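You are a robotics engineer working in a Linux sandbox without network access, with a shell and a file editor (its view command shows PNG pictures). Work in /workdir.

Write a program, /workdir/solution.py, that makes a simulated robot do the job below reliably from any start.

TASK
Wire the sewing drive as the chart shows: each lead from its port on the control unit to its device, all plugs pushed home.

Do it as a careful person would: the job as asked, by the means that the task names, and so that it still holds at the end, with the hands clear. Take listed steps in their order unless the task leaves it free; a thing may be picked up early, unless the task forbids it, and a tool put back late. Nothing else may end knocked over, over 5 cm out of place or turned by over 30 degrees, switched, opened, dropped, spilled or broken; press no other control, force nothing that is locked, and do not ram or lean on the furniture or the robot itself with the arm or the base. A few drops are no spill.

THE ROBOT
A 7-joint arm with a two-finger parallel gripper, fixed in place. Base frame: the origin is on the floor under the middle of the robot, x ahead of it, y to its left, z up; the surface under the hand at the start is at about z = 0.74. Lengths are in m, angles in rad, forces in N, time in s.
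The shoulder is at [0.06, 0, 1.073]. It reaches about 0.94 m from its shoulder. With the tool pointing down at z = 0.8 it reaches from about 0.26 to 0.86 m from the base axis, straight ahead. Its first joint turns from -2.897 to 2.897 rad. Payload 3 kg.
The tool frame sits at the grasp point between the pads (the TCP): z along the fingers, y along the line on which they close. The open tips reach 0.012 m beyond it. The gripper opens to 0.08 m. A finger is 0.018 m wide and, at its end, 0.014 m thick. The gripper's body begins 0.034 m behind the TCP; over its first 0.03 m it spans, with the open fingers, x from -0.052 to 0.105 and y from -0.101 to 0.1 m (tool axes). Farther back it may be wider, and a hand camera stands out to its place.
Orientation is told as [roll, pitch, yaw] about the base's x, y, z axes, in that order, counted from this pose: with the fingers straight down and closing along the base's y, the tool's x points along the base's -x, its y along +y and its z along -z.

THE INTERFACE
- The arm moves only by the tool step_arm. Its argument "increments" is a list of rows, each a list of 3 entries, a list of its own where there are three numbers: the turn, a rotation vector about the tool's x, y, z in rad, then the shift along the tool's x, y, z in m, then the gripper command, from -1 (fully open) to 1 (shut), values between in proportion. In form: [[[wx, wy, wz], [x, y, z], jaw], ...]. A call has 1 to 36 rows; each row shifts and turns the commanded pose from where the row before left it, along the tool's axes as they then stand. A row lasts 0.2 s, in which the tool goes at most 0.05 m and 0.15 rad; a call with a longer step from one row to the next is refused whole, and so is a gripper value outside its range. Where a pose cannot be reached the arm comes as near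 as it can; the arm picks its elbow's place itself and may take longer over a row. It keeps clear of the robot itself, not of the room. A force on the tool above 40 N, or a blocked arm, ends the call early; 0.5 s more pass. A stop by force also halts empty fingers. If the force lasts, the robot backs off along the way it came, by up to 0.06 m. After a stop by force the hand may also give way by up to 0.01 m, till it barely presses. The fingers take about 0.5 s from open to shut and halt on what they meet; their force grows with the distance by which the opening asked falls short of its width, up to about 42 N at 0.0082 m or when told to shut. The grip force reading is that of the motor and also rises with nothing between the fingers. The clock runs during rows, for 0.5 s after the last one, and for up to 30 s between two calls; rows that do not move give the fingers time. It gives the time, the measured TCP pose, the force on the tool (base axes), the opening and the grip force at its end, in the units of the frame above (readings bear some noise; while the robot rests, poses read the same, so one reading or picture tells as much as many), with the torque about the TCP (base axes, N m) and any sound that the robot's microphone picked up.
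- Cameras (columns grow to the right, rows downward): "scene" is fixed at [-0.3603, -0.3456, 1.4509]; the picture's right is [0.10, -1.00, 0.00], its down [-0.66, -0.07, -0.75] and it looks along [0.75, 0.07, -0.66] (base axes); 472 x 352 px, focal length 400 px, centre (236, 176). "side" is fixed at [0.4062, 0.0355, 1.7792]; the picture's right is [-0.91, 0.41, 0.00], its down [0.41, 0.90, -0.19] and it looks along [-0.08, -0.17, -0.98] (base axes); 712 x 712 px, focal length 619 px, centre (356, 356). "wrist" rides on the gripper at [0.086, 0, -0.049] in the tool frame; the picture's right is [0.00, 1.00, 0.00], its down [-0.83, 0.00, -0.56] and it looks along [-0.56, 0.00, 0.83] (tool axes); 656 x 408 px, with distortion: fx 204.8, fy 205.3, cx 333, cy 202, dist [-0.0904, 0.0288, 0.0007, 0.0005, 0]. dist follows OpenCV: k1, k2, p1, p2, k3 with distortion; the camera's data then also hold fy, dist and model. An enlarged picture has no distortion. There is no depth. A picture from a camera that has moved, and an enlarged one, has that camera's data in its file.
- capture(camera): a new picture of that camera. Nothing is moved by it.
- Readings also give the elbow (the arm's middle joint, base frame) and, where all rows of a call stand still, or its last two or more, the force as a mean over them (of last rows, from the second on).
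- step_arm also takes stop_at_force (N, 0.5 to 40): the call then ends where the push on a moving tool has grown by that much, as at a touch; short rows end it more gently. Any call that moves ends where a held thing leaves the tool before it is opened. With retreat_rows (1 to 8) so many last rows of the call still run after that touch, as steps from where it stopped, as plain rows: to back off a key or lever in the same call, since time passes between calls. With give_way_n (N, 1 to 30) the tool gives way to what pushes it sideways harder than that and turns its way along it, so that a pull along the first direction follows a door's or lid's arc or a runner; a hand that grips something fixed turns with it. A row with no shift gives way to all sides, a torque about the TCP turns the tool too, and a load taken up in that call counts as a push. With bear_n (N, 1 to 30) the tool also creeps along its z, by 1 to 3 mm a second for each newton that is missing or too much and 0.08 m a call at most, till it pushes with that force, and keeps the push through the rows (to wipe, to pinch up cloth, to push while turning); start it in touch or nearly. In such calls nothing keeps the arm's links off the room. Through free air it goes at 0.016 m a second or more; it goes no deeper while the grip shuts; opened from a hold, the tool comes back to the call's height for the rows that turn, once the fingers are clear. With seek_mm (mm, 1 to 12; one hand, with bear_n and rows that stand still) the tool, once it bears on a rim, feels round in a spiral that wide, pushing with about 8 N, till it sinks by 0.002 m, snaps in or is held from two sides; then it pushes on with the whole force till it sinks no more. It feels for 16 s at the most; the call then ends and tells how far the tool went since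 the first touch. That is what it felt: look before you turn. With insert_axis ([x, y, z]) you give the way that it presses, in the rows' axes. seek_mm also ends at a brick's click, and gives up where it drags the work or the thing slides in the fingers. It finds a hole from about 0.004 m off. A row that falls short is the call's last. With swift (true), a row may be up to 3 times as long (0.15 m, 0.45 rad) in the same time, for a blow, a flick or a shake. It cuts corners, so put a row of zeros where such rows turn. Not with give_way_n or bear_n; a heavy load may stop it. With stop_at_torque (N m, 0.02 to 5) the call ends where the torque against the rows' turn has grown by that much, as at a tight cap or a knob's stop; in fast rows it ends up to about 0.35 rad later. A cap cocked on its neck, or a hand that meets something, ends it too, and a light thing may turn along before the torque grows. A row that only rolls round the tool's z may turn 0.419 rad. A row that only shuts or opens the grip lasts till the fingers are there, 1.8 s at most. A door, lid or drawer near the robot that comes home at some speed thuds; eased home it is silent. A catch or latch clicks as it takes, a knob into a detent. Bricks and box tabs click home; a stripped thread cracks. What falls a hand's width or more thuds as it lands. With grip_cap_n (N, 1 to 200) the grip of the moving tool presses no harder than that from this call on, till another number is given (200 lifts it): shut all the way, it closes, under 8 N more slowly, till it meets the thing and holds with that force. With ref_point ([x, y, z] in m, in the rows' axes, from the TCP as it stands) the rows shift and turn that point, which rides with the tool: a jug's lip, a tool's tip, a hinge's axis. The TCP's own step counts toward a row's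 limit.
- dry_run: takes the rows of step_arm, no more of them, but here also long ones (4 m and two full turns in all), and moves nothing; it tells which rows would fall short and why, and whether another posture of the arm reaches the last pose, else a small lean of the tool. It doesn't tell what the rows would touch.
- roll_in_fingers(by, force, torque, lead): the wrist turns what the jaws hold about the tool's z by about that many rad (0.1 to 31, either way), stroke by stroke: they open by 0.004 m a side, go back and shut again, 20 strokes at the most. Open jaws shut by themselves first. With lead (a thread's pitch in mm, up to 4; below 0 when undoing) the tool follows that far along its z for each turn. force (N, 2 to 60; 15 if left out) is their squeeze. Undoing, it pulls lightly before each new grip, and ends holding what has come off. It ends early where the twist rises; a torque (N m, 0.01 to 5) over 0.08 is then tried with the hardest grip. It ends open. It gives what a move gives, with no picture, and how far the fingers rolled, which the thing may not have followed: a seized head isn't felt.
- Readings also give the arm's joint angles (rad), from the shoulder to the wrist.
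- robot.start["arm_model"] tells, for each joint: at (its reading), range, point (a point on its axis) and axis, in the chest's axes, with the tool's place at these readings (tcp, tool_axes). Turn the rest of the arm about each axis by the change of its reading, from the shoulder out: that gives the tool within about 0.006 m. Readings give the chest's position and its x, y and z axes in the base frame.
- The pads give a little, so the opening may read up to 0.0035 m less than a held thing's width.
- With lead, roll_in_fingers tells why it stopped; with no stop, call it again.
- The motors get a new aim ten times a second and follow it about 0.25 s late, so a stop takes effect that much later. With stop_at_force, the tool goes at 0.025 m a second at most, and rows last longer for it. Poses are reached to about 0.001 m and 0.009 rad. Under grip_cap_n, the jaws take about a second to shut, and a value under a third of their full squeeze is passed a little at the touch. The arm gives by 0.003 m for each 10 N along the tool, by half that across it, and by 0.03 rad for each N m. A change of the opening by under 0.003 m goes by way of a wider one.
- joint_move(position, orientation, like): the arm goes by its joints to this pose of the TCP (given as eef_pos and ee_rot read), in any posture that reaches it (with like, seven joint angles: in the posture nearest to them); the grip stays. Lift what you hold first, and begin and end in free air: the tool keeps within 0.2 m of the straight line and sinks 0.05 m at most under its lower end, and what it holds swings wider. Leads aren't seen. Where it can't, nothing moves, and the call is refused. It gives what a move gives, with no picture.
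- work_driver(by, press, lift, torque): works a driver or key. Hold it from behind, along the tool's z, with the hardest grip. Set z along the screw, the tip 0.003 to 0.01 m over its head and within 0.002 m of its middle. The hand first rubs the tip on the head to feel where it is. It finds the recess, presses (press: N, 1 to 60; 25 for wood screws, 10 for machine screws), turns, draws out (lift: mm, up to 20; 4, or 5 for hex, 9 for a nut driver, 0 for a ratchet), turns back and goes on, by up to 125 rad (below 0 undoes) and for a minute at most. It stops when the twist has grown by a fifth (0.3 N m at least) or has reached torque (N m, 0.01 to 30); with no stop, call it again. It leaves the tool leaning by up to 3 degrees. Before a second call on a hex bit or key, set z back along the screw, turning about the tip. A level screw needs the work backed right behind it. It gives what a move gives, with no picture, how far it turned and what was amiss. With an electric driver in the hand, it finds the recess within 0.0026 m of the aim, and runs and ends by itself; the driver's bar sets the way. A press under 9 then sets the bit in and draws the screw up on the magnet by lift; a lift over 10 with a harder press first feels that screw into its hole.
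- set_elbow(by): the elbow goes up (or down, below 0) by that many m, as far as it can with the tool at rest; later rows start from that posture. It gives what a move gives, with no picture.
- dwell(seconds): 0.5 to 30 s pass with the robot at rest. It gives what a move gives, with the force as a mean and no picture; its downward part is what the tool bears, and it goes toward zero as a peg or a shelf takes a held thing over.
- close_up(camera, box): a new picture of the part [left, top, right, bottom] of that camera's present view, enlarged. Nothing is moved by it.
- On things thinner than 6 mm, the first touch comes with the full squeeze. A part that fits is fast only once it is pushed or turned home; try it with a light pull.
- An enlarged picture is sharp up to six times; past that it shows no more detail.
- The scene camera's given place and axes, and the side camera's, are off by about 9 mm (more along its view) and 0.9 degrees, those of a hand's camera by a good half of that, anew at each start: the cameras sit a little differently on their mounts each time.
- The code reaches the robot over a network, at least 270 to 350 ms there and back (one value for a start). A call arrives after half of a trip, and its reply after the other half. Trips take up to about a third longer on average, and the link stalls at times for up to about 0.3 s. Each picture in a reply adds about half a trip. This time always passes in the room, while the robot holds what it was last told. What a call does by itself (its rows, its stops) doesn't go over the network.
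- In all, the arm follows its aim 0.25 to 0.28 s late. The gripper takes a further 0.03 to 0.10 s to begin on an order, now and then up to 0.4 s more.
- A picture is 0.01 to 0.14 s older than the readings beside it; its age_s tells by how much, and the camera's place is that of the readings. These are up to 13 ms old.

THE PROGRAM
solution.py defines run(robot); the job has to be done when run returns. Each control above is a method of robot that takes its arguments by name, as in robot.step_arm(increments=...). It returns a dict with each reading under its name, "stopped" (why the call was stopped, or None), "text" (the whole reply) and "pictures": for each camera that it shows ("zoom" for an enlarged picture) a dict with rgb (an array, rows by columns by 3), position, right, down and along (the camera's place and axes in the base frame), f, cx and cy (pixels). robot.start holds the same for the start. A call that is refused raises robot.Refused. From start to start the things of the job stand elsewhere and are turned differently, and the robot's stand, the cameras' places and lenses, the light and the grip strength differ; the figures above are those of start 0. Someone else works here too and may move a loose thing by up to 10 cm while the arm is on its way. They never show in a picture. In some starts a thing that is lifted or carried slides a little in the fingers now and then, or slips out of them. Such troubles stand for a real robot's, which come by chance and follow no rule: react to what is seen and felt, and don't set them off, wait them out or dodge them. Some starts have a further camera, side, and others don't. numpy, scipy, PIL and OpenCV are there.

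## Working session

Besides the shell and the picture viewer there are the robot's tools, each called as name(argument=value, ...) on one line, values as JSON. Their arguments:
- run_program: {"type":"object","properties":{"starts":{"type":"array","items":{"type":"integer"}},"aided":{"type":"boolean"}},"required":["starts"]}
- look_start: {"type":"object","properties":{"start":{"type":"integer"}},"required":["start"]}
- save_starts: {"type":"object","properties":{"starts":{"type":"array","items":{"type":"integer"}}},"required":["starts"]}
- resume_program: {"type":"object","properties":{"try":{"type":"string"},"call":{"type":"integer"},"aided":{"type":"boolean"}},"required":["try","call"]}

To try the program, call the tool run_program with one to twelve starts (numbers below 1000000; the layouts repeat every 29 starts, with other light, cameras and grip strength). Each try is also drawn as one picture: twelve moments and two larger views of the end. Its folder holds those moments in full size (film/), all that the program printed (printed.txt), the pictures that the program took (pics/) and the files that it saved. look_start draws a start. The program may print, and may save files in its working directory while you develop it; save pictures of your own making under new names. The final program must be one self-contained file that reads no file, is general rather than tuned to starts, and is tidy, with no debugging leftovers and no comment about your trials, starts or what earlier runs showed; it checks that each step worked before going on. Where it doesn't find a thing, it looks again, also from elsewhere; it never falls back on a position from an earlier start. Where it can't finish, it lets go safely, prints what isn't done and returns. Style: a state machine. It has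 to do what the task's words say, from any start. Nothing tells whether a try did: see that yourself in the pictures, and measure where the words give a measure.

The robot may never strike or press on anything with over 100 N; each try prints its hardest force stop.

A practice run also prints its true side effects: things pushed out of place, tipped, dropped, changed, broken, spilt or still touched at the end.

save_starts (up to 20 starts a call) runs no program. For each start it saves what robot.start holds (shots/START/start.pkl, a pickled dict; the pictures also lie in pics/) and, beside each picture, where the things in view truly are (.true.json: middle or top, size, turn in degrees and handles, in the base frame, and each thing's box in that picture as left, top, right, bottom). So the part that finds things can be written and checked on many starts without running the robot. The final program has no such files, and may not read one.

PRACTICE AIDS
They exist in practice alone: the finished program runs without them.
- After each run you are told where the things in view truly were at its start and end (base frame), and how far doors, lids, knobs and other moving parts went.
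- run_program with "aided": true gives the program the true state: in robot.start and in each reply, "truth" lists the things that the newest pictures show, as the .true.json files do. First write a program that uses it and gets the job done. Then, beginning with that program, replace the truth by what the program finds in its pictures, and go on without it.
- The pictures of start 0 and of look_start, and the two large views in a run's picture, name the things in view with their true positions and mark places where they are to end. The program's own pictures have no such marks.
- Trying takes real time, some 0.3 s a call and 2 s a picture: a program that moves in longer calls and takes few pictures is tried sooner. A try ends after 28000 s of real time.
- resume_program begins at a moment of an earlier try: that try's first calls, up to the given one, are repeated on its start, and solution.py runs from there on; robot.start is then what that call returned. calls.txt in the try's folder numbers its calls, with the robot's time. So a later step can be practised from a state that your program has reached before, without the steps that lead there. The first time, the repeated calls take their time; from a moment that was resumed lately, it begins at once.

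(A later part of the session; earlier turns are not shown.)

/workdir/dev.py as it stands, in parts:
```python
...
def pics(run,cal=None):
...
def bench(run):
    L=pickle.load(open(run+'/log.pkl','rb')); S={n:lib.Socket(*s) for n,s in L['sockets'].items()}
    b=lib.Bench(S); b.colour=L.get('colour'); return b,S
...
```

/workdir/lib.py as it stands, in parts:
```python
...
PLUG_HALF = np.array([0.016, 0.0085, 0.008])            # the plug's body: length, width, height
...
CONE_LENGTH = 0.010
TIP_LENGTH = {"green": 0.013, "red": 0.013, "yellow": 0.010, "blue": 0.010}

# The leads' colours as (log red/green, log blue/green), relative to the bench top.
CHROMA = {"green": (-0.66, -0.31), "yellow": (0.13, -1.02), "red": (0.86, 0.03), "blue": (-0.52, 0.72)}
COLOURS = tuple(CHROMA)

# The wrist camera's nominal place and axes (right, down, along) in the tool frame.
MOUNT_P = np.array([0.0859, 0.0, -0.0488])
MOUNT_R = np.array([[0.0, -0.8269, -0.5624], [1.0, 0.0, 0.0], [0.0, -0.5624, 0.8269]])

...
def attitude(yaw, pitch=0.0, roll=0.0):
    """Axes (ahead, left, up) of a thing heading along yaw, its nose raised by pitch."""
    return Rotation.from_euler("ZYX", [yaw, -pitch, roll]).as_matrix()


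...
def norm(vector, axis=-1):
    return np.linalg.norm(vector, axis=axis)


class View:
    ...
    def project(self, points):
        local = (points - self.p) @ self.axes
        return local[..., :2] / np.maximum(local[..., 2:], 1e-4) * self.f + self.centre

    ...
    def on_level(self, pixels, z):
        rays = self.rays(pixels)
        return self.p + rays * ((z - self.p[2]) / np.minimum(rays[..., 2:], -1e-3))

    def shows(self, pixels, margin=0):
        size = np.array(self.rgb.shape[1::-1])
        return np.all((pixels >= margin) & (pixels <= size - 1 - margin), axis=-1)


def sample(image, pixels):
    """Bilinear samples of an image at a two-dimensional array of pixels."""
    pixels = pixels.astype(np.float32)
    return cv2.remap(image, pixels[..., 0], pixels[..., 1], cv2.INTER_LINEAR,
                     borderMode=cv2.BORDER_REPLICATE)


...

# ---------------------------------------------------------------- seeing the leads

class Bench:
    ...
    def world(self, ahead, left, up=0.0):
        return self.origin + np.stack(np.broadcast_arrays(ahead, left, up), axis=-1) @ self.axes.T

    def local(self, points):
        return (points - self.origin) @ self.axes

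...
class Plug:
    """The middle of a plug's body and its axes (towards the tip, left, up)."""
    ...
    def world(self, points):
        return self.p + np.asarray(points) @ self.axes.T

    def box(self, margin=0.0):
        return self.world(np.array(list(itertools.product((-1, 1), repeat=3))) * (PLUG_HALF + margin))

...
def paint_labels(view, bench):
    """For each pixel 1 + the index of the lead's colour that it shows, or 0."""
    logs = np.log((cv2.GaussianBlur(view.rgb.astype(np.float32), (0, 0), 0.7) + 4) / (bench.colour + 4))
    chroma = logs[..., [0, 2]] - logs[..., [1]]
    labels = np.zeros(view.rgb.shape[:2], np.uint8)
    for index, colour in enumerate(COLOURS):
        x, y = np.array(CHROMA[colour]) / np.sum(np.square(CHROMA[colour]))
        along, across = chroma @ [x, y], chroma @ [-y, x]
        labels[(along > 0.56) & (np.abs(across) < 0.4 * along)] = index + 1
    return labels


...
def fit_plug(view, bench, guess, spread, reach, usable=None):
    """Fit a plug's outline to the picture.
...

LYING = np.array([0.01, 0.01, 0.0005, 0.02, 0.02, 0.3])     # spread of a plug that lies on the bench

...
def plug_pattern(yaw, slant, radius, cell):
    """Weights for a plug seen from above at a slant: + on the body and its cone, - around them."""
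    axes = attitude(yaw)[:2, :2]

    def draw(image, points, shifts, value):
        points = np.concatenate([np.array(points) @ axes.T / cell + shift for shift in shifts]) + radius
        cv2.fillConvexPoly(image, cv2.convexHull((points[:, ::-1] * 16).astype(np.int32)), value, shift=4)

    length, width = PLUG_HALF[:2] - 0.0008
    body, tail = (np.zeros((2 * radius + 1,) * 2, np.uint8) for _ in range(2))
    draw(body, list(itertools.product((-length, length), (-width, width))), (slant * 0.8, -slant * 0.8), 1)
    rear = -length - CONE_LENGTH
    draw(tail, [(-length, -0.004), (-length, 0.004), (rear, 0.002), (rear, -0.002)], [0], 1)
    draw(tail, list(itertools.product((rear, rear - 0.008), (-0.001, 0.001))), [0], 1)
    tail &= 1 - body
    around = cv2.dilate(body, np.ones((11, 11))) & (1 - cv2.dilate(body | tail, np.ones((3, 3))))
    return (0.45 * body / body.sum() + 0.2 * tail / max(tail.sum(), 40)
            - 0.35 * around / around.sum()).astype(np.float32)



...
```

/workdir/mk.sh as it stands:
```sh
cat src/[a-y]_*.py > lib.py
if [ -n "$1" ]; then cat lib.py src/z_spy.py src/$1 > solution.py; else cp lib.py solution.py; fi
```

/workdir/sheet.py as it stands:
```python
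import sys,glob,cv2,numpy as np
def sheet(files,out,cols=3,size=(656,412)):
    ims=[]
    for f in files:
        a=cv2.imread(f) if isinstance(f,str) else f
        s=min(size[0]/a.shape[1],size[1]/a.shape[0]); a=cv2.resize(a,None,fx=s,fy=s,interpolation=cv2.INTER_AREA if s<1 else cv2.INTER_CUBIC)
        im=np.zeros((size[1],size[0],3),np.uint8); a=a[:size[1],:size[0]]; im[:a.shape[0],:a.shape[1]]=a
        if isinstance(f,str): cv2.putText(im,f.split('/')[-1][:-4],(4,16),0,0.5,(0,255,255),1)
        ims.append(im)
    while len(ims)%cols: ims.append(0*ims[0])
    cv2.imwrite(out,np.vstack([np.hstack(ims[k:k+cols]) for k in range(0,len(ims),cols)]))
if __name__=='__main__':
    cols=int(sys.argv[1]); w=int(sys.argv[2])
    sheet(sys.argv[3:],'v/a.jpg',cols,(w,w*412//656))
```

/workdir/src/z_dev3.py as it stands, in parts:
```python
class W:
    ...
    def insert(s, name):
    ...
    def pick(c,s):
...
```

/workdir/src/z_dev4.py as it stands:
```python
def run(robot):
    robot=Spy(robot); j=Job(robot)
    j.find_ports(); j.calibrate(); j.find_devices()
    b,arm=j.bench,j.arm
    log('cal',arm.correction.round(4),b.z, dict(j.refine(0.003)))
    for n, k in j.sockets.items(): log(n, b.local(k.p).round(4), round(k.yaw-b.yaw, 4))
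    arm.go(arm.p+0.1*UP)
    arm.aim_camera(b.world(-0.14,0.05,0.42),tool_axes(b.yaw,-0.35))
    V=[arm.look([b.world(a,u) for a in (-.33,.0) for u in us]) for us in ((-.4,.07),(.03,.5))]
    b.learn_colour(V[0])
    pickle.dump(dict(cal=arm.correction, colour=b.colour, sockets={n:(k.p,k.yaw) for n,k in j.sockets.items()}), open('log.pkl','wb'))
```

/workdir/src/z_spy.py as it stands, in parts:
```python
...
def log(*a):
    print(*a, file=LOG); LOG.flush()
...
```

View /workdir/v/a.jpg

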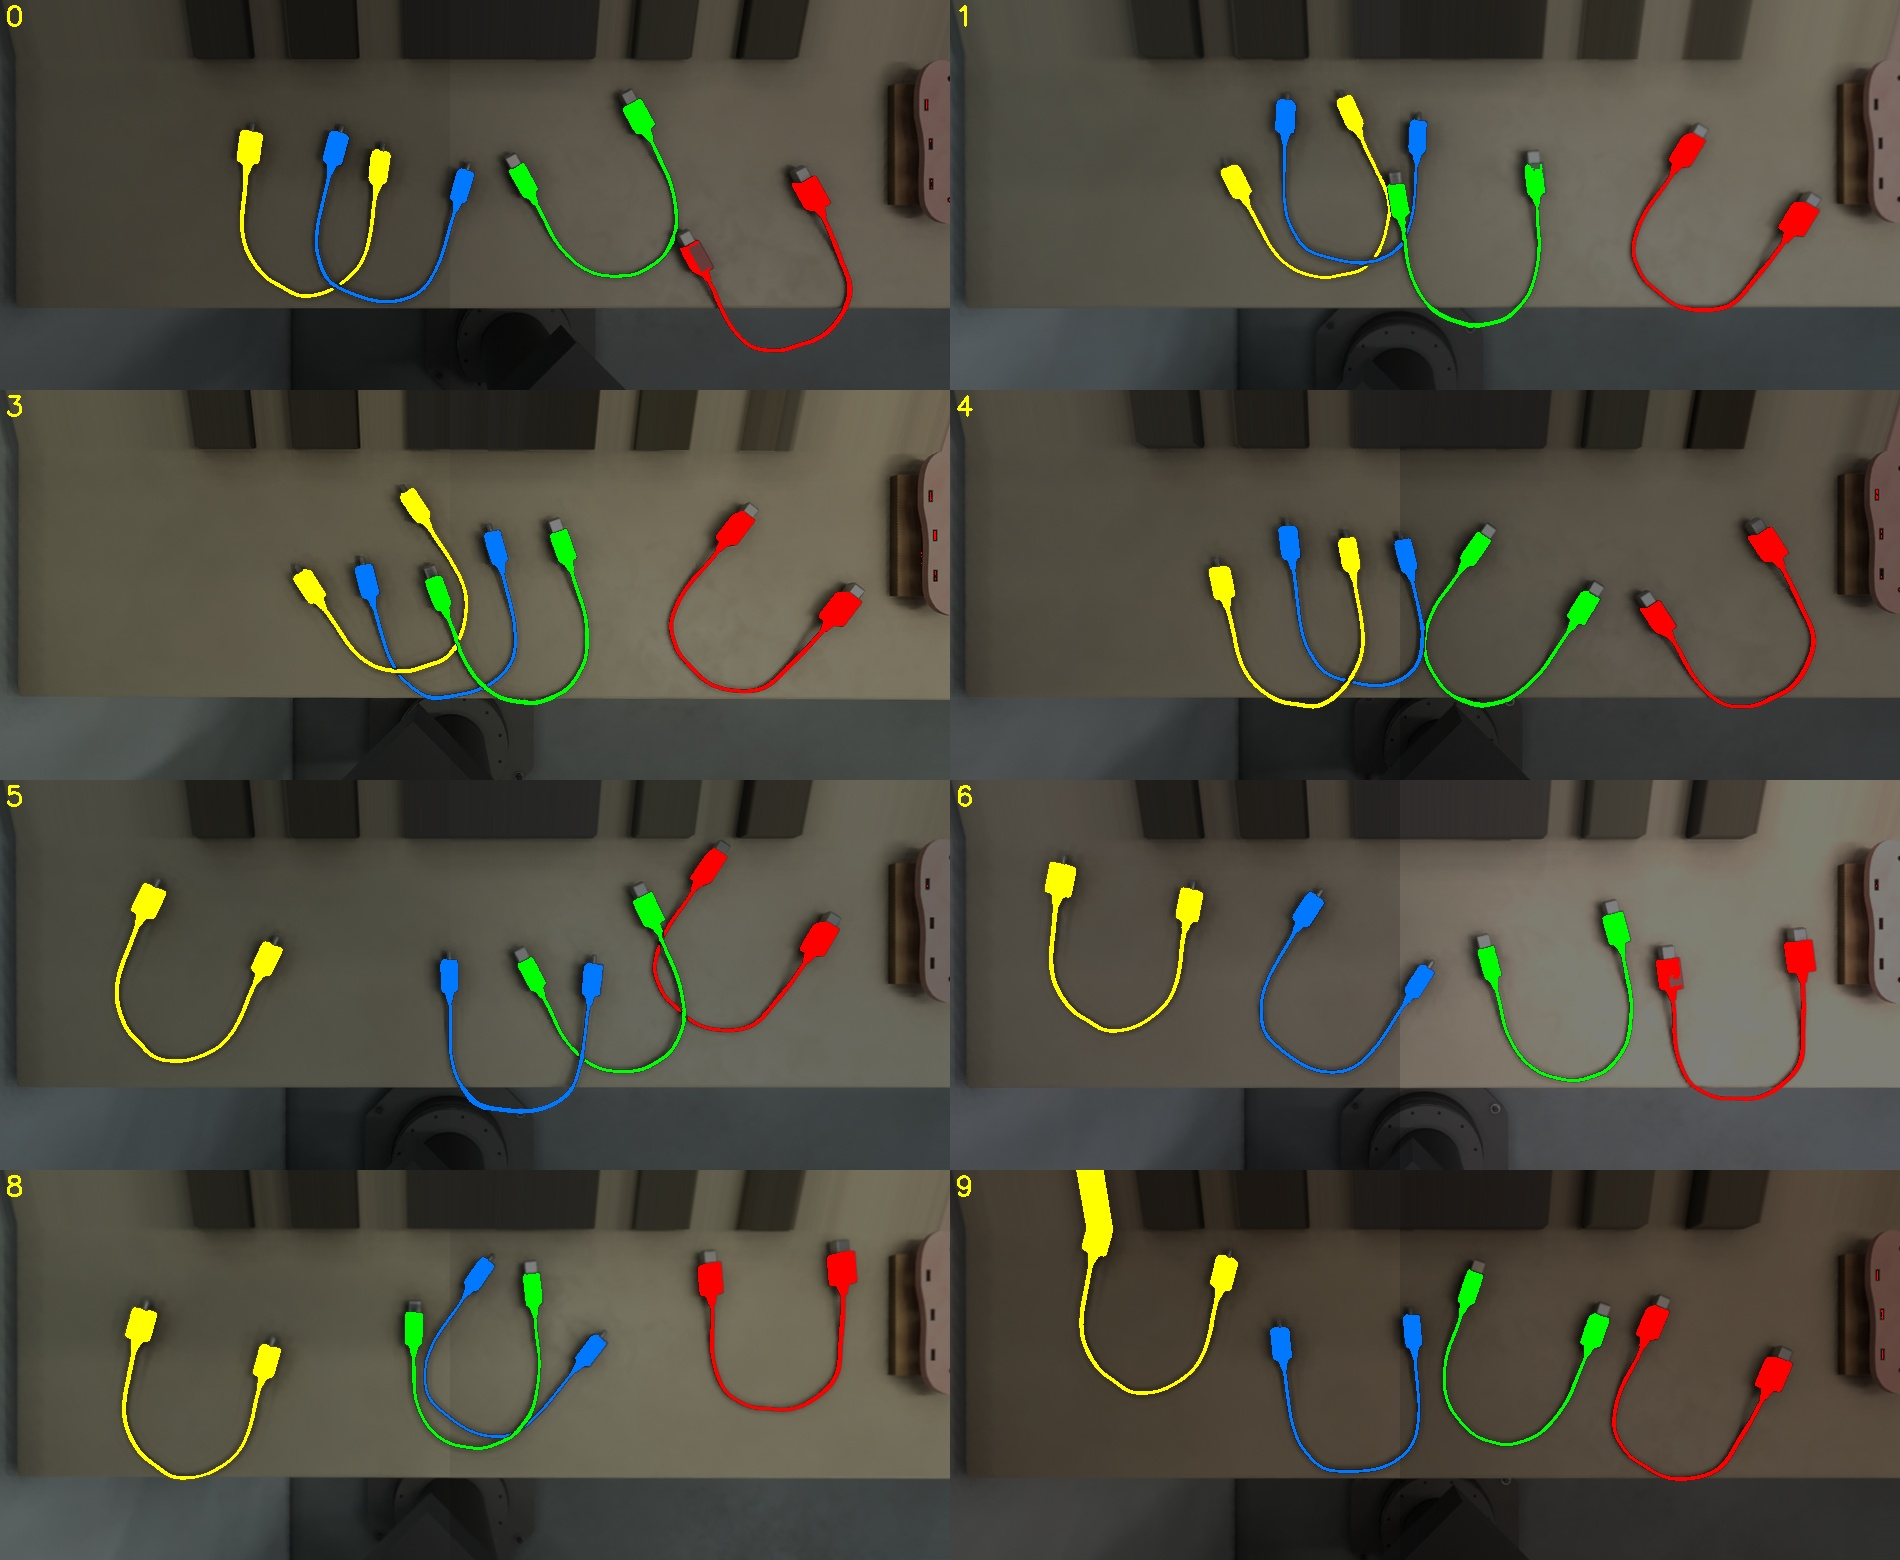

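```bash
cd /workdir && cat > /tmp/ov3.py <<'EOF'
import sys; sys.path.insert(0,'/workdir')
from dev import *
from lib import *
from sheet import sheet
ims=[]
import matplotlib
EOF
cat > /tmp/ov3.py <<'EOF'
import sys; sys.path.insert(0,'/workdir')
from dev import *
from lib import *
from sheet import sheet
ims=[]
pal=np.array([[0,0,0],[0,255,0],[0,255,255],[0,0,255],[255,120,0]],np.uint8)
for i in sys.argv[1:]:
    run='runs/010_start'+i
    P=pics(run); b,S=bench(run)
    for k in (13,20):
        v=P[k] if k in P else P[sorted(P)[-3]]
        logs=np.log((cv2.GaussianBlur(v.rgb.astype(np.float32),(0,0),0.7)+4)/(b.colour+4)); ch=logs[...,[0,2]]-logs[...,[1]]
        im=v.rgb[...,::-1]//2
        for j,c in enumerate(COLOURS):
            x,y=np.array(CHROMA[c])/np.sum(np.square(CHROMA[c])); al,ac=ch@[x,y],ch@[-y,x]
            ok=np.abs(ac)<0.4*al
            im[ok&(al>0.28)]=pal[j+1]*0.35+20
            im[ok&(al>0.40)]=pal[j+1]*0.65
            im[ok&(al>0.56)]=pal[j+1]
        cv2.putText(im,i,(5,25),0,0.9,(0,255,255),2)
        ims.append(im)
sheet(ims,'v/a.jpg',4,(492,309))
EOF
python /tmp/ov3.py 0 1 2 3 4 5 6 7 8 9
```

```text
(no output)
```

View /workdir/v/a.jpg

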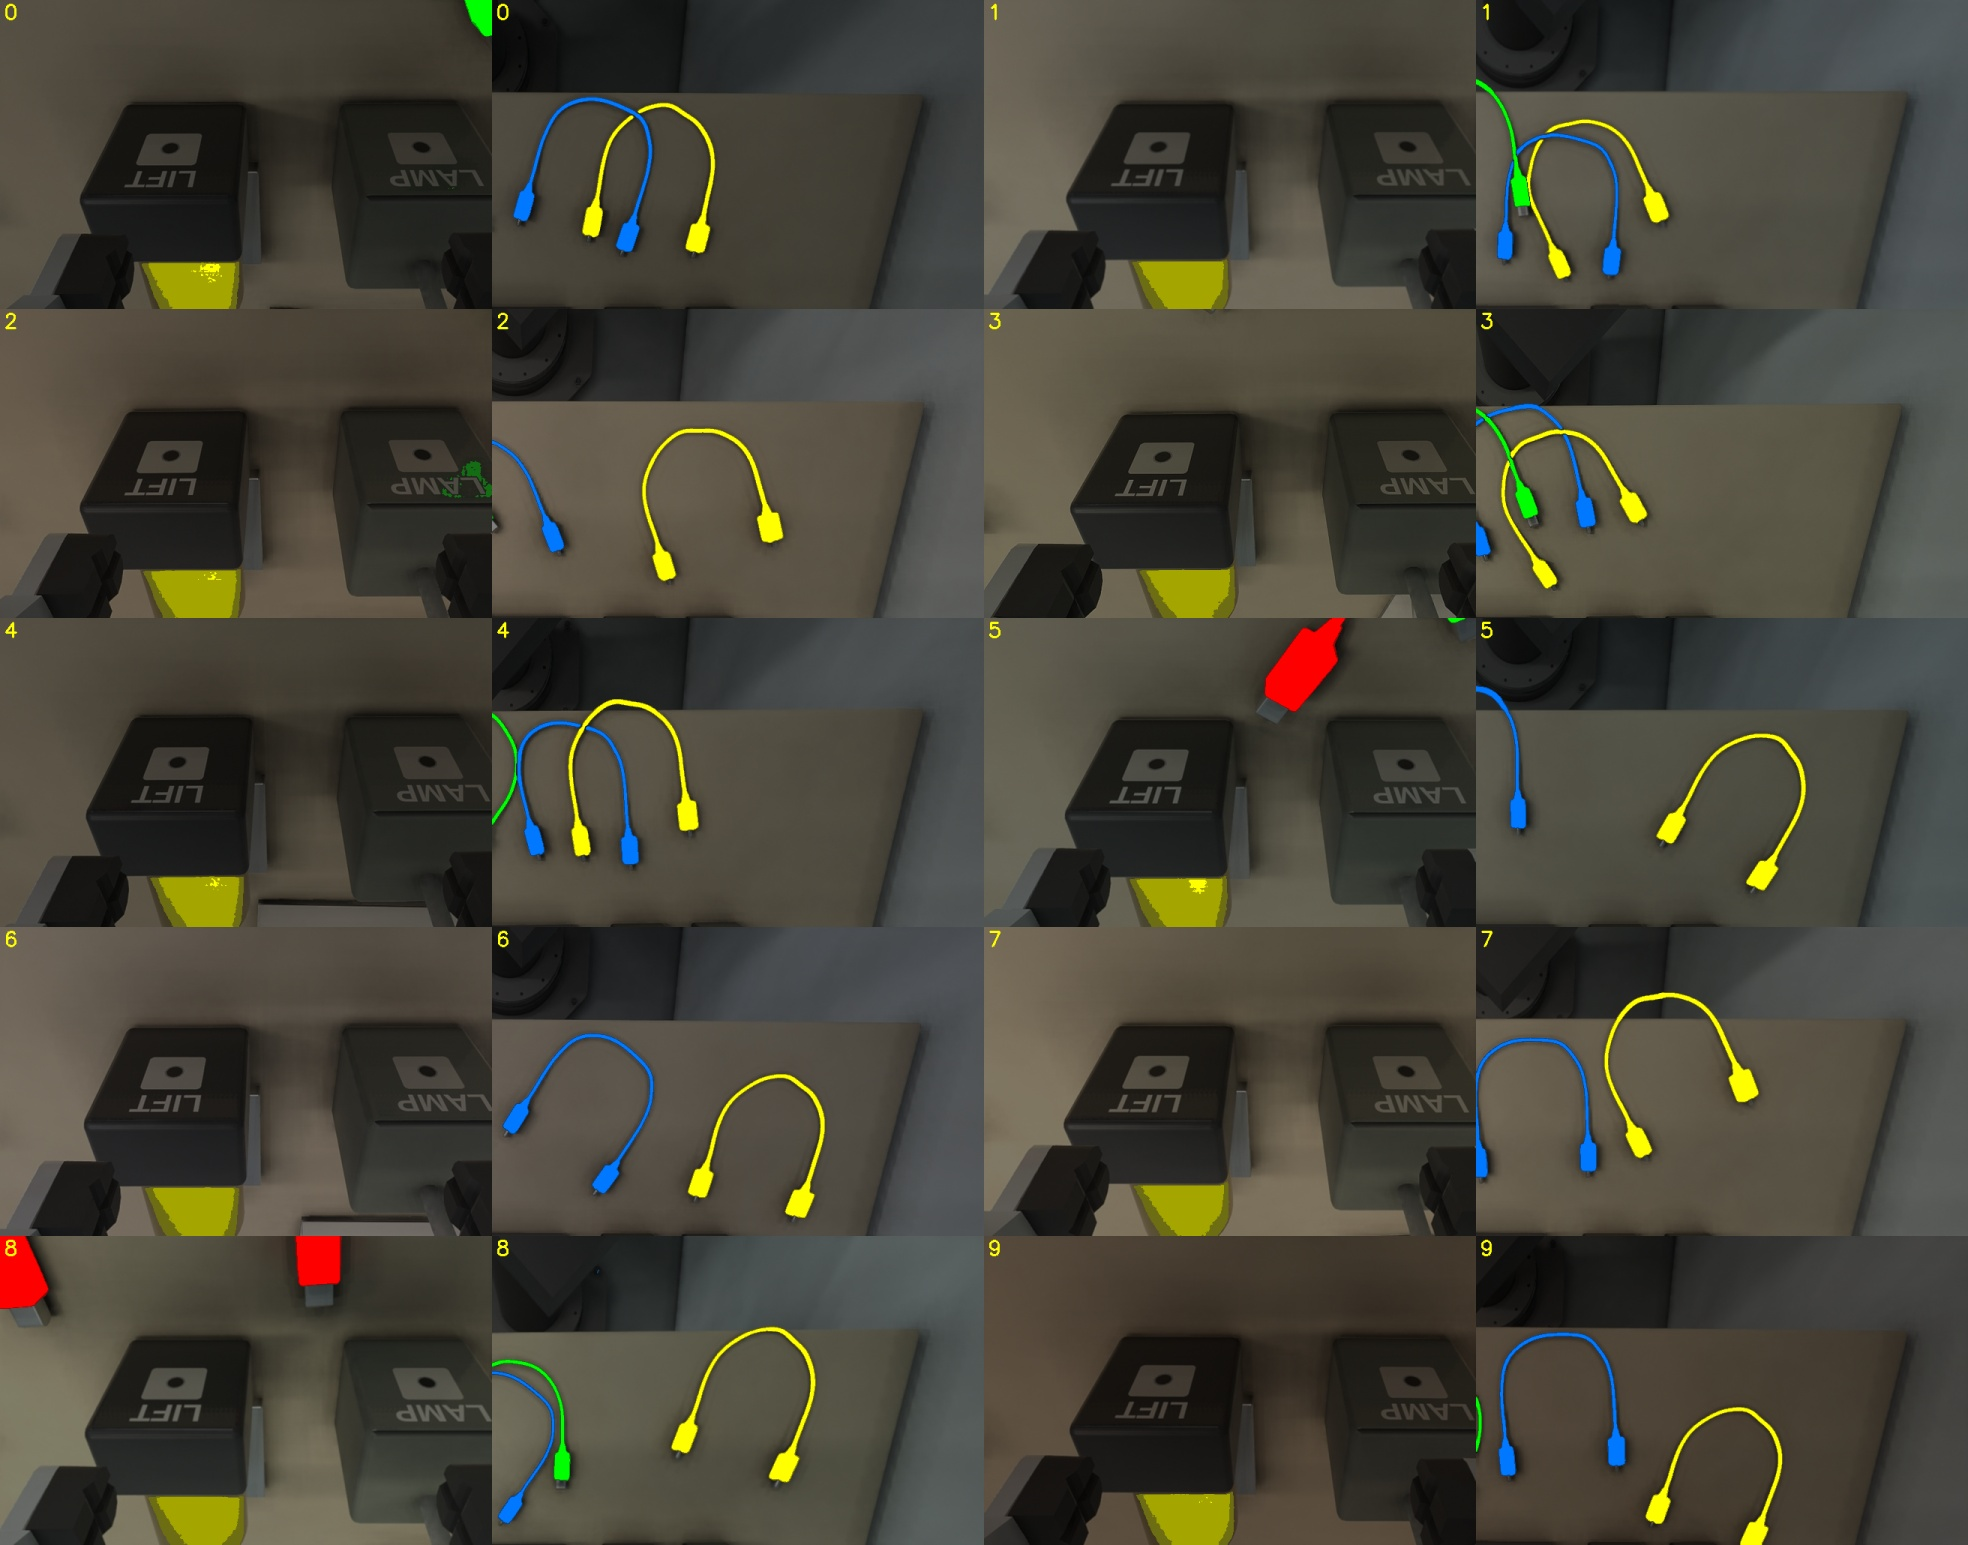

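```bash
cd /workdir && sed -i 's/for k in (13,20)/for k in (19,)/; s/sheet(ims,.v\/a.jpg.,4,(492,309))/sheet(ims,"v\/a.jpg",3,(600,377))/' /tmp/ov3.py && python /tmp/ov3.py 0 1 3 6 8 9
```

```text
(no output)
```

View /workdir/v/a.jpg

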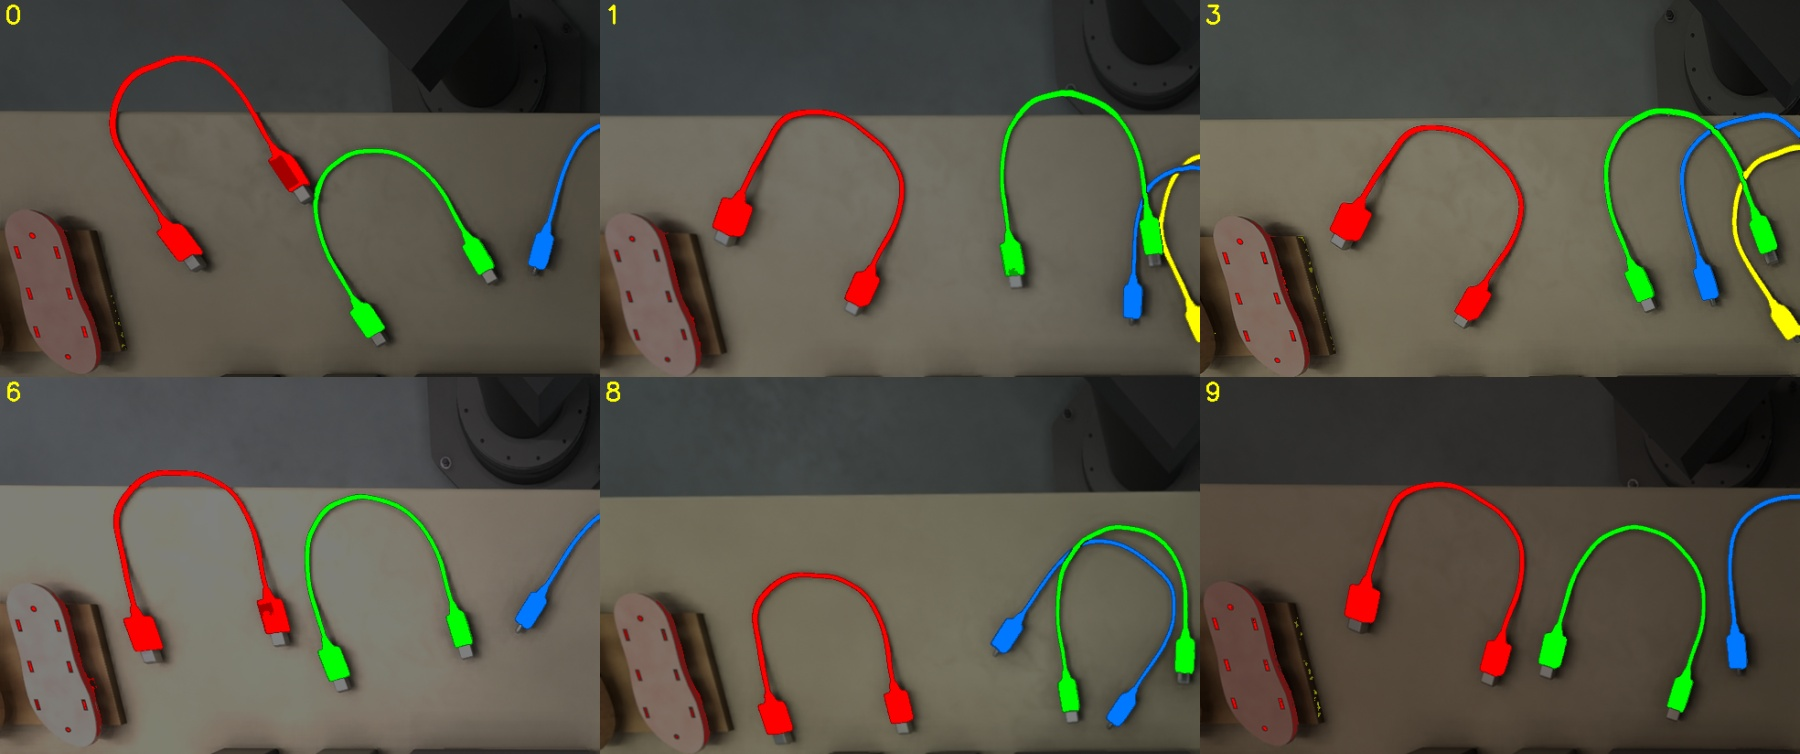

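```bash
cd /workdir && python - <<'EOF'
import re
s=open('src/d_plugs.py').read()
s=s.replace("labels[(along > 0.56) & (np.abs(across) < 0.4 * along)] = index + 1","labels[(along > 0.38) & (np.abs(across) < 0.5 * along)] = index + 1")
s=s.replace("seeing the leads","seeing the plugs")
i=s.index("LYING = np.array")
open('/tmp/old_find_plugs.py','w').write(s[i:])
s=s[:i].rstrip()+"\n"
open('src/d_plugs.py','w').write(s)
a=open('src/a_geometry.py').read()
a=a.replace('''TIP_LENGTH = {"green": 0.013, "red": 0.013, "yellow": 0.010, "blue": 0.010}
''','''TIP_LENGTH = {"green": 0.013, "red": 0.013, "yellow": 0.010, "blue": 0.010}
CABLE_LENGTH = 0.305
CABLE_RADIUS = 0.002

# How far a plug may be from where it is expected: along, across, up (m), then roll, pitch, yaw (rad).
LYING = np.array([0.01, 0.01, 0.0005, 0.02, 0.02, 0.3])
HELD = np.array([0.004, 0.001, 0.004, 0.01, 0.2, 0.01])
SEATED = np.array([0.005, 0.001, 0.001, 0.05, 0.05, 0.05])
''')
open('src/a_geometry.py','w').write(a)
EOF
cat > src/e_leads.py <<'EOF'


# ---------------------------------------------------------------- seeing the leads

CELL = 0.001
SURVEYED = np.array([[-0.34, -0.40], [0.03, 0.50]])     # near right and far left corner on the bench


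class Overhead(View):
    """Views from one place joined into a plan of the bench: rows go ahead, columns to the left."""

    def __init__(self, views, bench, seated):
        self.p, eye = views[0].p, bench.local(views[0].p)
        self.axes = bench.axes @ [[0, 1, 0], [1, 0, 0], [0, 0, -1]]
        self.f = (eye[2] - CABLE_RADIUS) / CELL
        self.centre = ((eye[:2] - SURVEYED[0]) / CELL)[::-1]
        ahead, left = np.meshgrid(*(np.arange(*span, CELL) for span in SURVEYED.T), indexing="ij")
        self.rgb = np.full(ahead.shape + (3,), bench.colour, np.uint8)
        for view in views:
            pixels = view.project(bench.world(ahead, left, CABLE_RADIUS))
            self.rgb[view.shows(pixels)] = sample(view.rgb, pixels)[view.shows(pixels)]
        self.labels = paint_labels(self, bench)
        for index in range(1, len(COLOURS) + 1):
            parts, _ = ndimage.label(self.labels == index)
            self.labels[(parts > 0) & (np.bincount(parts.ravel())[parts] < 25)] = 0
        for plug in seated:
            hull = cv2.convexHull(self.project(plug.box(0.006)).astype(np.int32))
            cv2.fillConvexPoly(self.labels, hull, len(COLOURS) + 1)

    def mask(self, colour):
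        return self.labels == COLOURS.index(colour) + 1


def plug_pattern(yaw, slant, radius):
    """Weights for a plug seen from above at a slant: + on the body and its cone, - around them."""
    axes = attitude(yaw)[:2, :2]

    def drawn(points, shifts=(0,)):
        points = np.concatenate([np.array(points) @ axes.T / CELL + shift for shift in shifts]) + radius
        image = np.zeros((2 * radius + 1,) * 2, np.uint8)
        return cv2.fillConvexPoly(image, cv2.convexHull((points[:, ::-1] * 16).astype(np.int32)), 1, shift=4)

    length, width = PLUG_HALF[:2] - 0.0004
    rear = -length - CONE_LENGTH
    body = drawn(list(itertools.product((-length, length), (-width, width))), (slant * 0.8, -slant * 0.8))
    tail = (drawn([(-length, -0.004), (-length, 0.004), (rear, 0.002), (rear, -0.002)])
            | drawn(list(itertools.product((rear, rear - 0.008), (-0.001, 0.001))))) & (1 - body)
    around = cv2.dilate(body, np.ones((11, 11))) & (1 - cv2.dilate(body | tail, np.ones((3, 3))))
    return (0.45 * body / body.sum() + 0.2 * tail / max(tail.sum(), 40)
            - 0.35 * around / around.sum()).astype(np.float32)


def find_plugs(plan, bench, colour, mass):
    """Up to two plugs of one colour that lie on the bench, the left one first."""
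    radius, slack = 42, 8
    evidence = np.pad(plan.mask(colour).astype(np.float32) - (plan.labels == 0), radius + slack)
    size, mass, found = 2 * (radius + slack) + 1, mass.copy(), []
    for _ in range(5):
        _, amount, _, pixel = cv2.minMaxLoc(mass)
        if amount < 0.55:
            break
        cv2.circle(mass, pixel, 16, 0.0, -1)
        patch = evidence[pixel[1]:pixel[1] + size, pixel[0]:pixel[0] + size]
        slant = (pixel - plan.centre)[::-1] / plan.f * PLUG_HALF[2] / CELL
        trials = []
        for yaw in np.radians(np.arange(0, 360, 8)):
            matches = cv2.matchTemplate(patch, plug_pattern(yaw, slant, radius), cv2.TM_CCORR)
            _, match, _, shift = cv2.minMaxLoc(matches)
            trials.append((match, yaw, np.add(pixel, shift) - slack))
        match, yaw, pixel = max(trials, key=lambda trial: trial[0])
        found.append((match, Plug(colour, plan.on_level(pixel, bench.z + PLUG_HALF[2]), attitude(bench.yaw + yaw))))
    plugs = []
    for match, plug in sorted(found, key=lambda item: -item[0]):
        if match > 0.6 and len(plugs) < 2 and all(norm(plug.p - other.p) > 0.016 for other in plugs):
            plug, met = fit_plug(plan, bench, plug, LYING, 0.004)
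            if met > 0.4:
                plugs.append(plug)
    return sorted(plugs, key=lambda plug: -bench.local(plug.p)[1])


def trace_cable(plan, colour, ends):
    """Cells along a cable, from one of the numbered end regions on. Also tells if they reach the other end."""
    own = plan.mask(colour)
    ease = (cv2.GaussianBlur(own.astype(np.float32), (0, 0), 1.5) ** 2
            + 0.15 * ((plan.labels > 0) & ~own) + 0.04)
    passable = cv2.dilate((plan.labels > 0).astype(np.uint8), np.ones((7, 7))) > 0
    cells, ease, ends, own = np.argwhere(passable), ease[passable], ends[passable], own[passable]
    first, second = cKDTree(cells).query_pairs(2.3, output_type="ndarray").T
    effort = norm(cells[first] - cells[second]) * 2 / (ease[first] + ease[second])
    graph = sparse.csr_matrix((effort, (first, second)), shape=(len(cells),) * 2)

    def way(sources, targets, pick):
        cost, before, _ = dijkstra(graph, False, np.flatnonzero(sources), True, min_only=True)
        targets = np.flatnonzero(targets & np.isfinite(cost))
        steps = [targets[pick(cost[targets])]] if len(targets) else []
        while steps and before[steps[-1]] >= 0:
            steps.append(before[steps[-1]])
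        return cells[steps[::-1]]

    line = way(ends == 1, ends == 2, np.argmin)
    if norm(np.diff(line, axis=0)).sum() * CELL > 0.8 * CABLE_LENGTH:
        return line, True
    return way(ends > 0, own, np.argmax), False


class Lead:
    """A lead on the plan. Places are (ahead, left) on the bench.

    line runs along the cable with the inside of its bend on the right, offsets tell how far each
    point of it is past the cable's middle, and hidden counts its points under each other lead."""

    def __init__(self, plan, bench, colour):
        self.colour = colour
        mass = cv2.blur(plan.mask(colour).astype(np.float32), (17, 17))
        self.plugs = find_plugs(plan, bench, colour, mass)
        tips = [bench.local(plug.world([PLUG_HALF[0] + TIP_LENGTH[colour], across, 0]))[:2]
                for plug in self.plugs for across in (-0.005, 0.005)]
        self.places = np.vstack([np.argwhere(plan.mask(colour)) * CELL + SURVEYED[0]] + tips)
        self.line, self.offsets, self.hidden = np.zeros((0, 2)), np.zeros(0), collections.Counter()
        lumps, count = ndimage.label(mass > 0.55)
        if count:
            largest = 1 + np.argsort(-np.bincount(lumps.ravel())[1:])[:2]
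            self.ends = np.array(ndimage.center_of_mass(mass, lumps, largest)) * CELL + SURVEYED[0]
            self._trace(plan, sum((lumps == lump) * (k + 1) for k, lump in enumerate(largest)))

    def _trace(self, plan, ends):
        cells, whole = trace_cable(plan, self.colour, ends)
        if len(cells) < 20:
            return
        self.hidden.update(COLOURS[label - 1] for label in plan.labels[tuple(cells.T)] if 0 < label <= len(COLOURS))
        line = ndimage.gaussian_filter1d(cells * CELL + SURVEYED[0], 2, axis=0, mode="nearest")
        lengths = np.r_[0, np.cumsum(norm(np.diff(line, axis=0)))]
        marks = np.arange(0, lengths[-1], 0.002)
        self.line = np.column_stack([np.interp(marks, lengths, values) for values in line.T])
        self.offsets = marks - (lengths[-1] if whole else CABLE_LENGTH) / 2
        ahead, left = (self.line - self.line.mean(0)).T
        if np.sum(ahead[:-1] * left[1:] - ahead[1:] * left[:-1]) > 0:
            self.line, self.offsets = self.line[::-1], -self.offsets[::-1]

    def lies_under(self, other):
        return other is not self and self.hidden[other.colour] > other.hidden[self.colour]
EOF
sh mk.sh z_dev4.py
cat > /tmp/ld.py <<'EOF'
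import sys,time; sys.path.insert(0,'/workdir')
from dev import *
from lib import *
from sheet import sheet
def draw(plan,b,leads,name):
    im=plan.rgb[...,::-1].copy()
    px=lambda q:tuple(((np.asarray(q)-SURVEYED[0])/CELL)[::-1].round().astype(int).tolist())
    for L in leads:
        for q,s in zip(L.line,L.offsets): cv2.circle(im,px(q),3 if abs(s)<0.0011 else 0,(255,255,255) if s>0 else (0,0,0),-1)
        for p in L.plugs:
            cv2.polylines(im,[cv2.convexHull(plan.project(p.box()).astype(np.int32))],True,(255,0,255),1)
            cv2.line(im,*[tuple(plan.project(p.world([x,0,0])).astype(int).tolist()) for x in (0,0.035)],(255,0,255),1)
    im=im[::-1,::-1].copy(); cv2.putText(im,name,(5,25),0,0.9,(0,255,255),2); return im
if __name__=='__main__':
  ims=[]
  for i in sys.argv[1:]:
    run='runs/010_start'+i
    P=pics(run); b,S=bench(run); t=time.time()
    plan=Overhead([P[19],P[20]],b,[]); leads=[Lead(plan,b,c) for c in COLOURS]
    print(i,round(time.time()-t,1),[(L.colour,len(L.plugs),round(np.ptp(L.offsets),3),{k:v for k,v in L.hidden.items() if k!=L.colour}) for L in leads])
    ims.append(draw(plan,b,leads,i))
  sheet(ims,'v/a.jpg',2,(900,370))
EOF
python /tmp/ld.py 0 1 2 3 4 5 6 7 8 9
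```

```text
0 4.0 [('green', 2, np.float64(0.298), {}), ('yellow', 2, np.float64(0.298), {'blue': 3}), ('red', 2, np.float64(0.292), {}), ('blue', 2, np.float64(0.304), {})]
1 3.9 [('green', 2, np.float64(0.3), {}), ('yellow', 2, np.float64(0.3), {'blue': 5}), ('red', 2, np.float64(0.304), {}), ('blue', 2, np.float64(0.304), {'green': 6})]
2 4.5 [('green', 2, np.float64(0.298), {'red': 3}), ('yellow', 2, np.float64(0.3), {}), ('red', 2, np.float64(0.302), {}), ('blue', 2, np.float64(0.304), {'green': 3})]
3 4.7 [('green', 2, np.float64(0.3), {}), ('yellow', 2, np.float64(0.3), {'green': 3}), ('red', 2, np.float64(0.304), {}), ('blue', 2, np.float64(0.304), {'yellow': 4, 'green': 3})]
4 4.1 [('green', 2, np.float64(0.302), {}), ('yellow', 2, np.float64(0.3), {}), ('red', 2, np.float64(0.292), {}), ('blue', 2, np.float64(0.304), {'yellow': 3})]
5 4.4 [('green', 2, np.float64(0.3), {'blue': 4}), ('yellow', 2, np.float64(0.292), {}), ('red', 2, np.float64(0.304), {'green': 7}), ('blue', 2, np.float64(0.306), {})]
6 4.6 [('green', 2, np.float64(0.3), {}), ('yellow', 2, np.float64(0.296), {}), ('red', 2, np.float64(0.3), {}), ('blue', 2, np.float64(0.302), {})]
7 3.6 [('green', 2, np.float64(0.302), {}), ('yellow', 2, np.float64(0.3), {}), ('red', 2, np.float64(0.296), {}), ('blue', 2, np.float64(0.304), {})]
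8 4.8 [('green', 2, np.float64(0.302), {}), ('yellow', 2, np.float64(0.294), {}), ('red', 2, np.float64(0.3), {}), ('blue', 2, np.float64(0.304), {'green': 11})]
9 4.7 [('green', 2, np.float64(0.302), {}), ('yellow', 2, np.float64(0.296), {}), ('red', 2, np.float64(0.302), {}), ('blue', 2, np.float64(0.302), {})]
```

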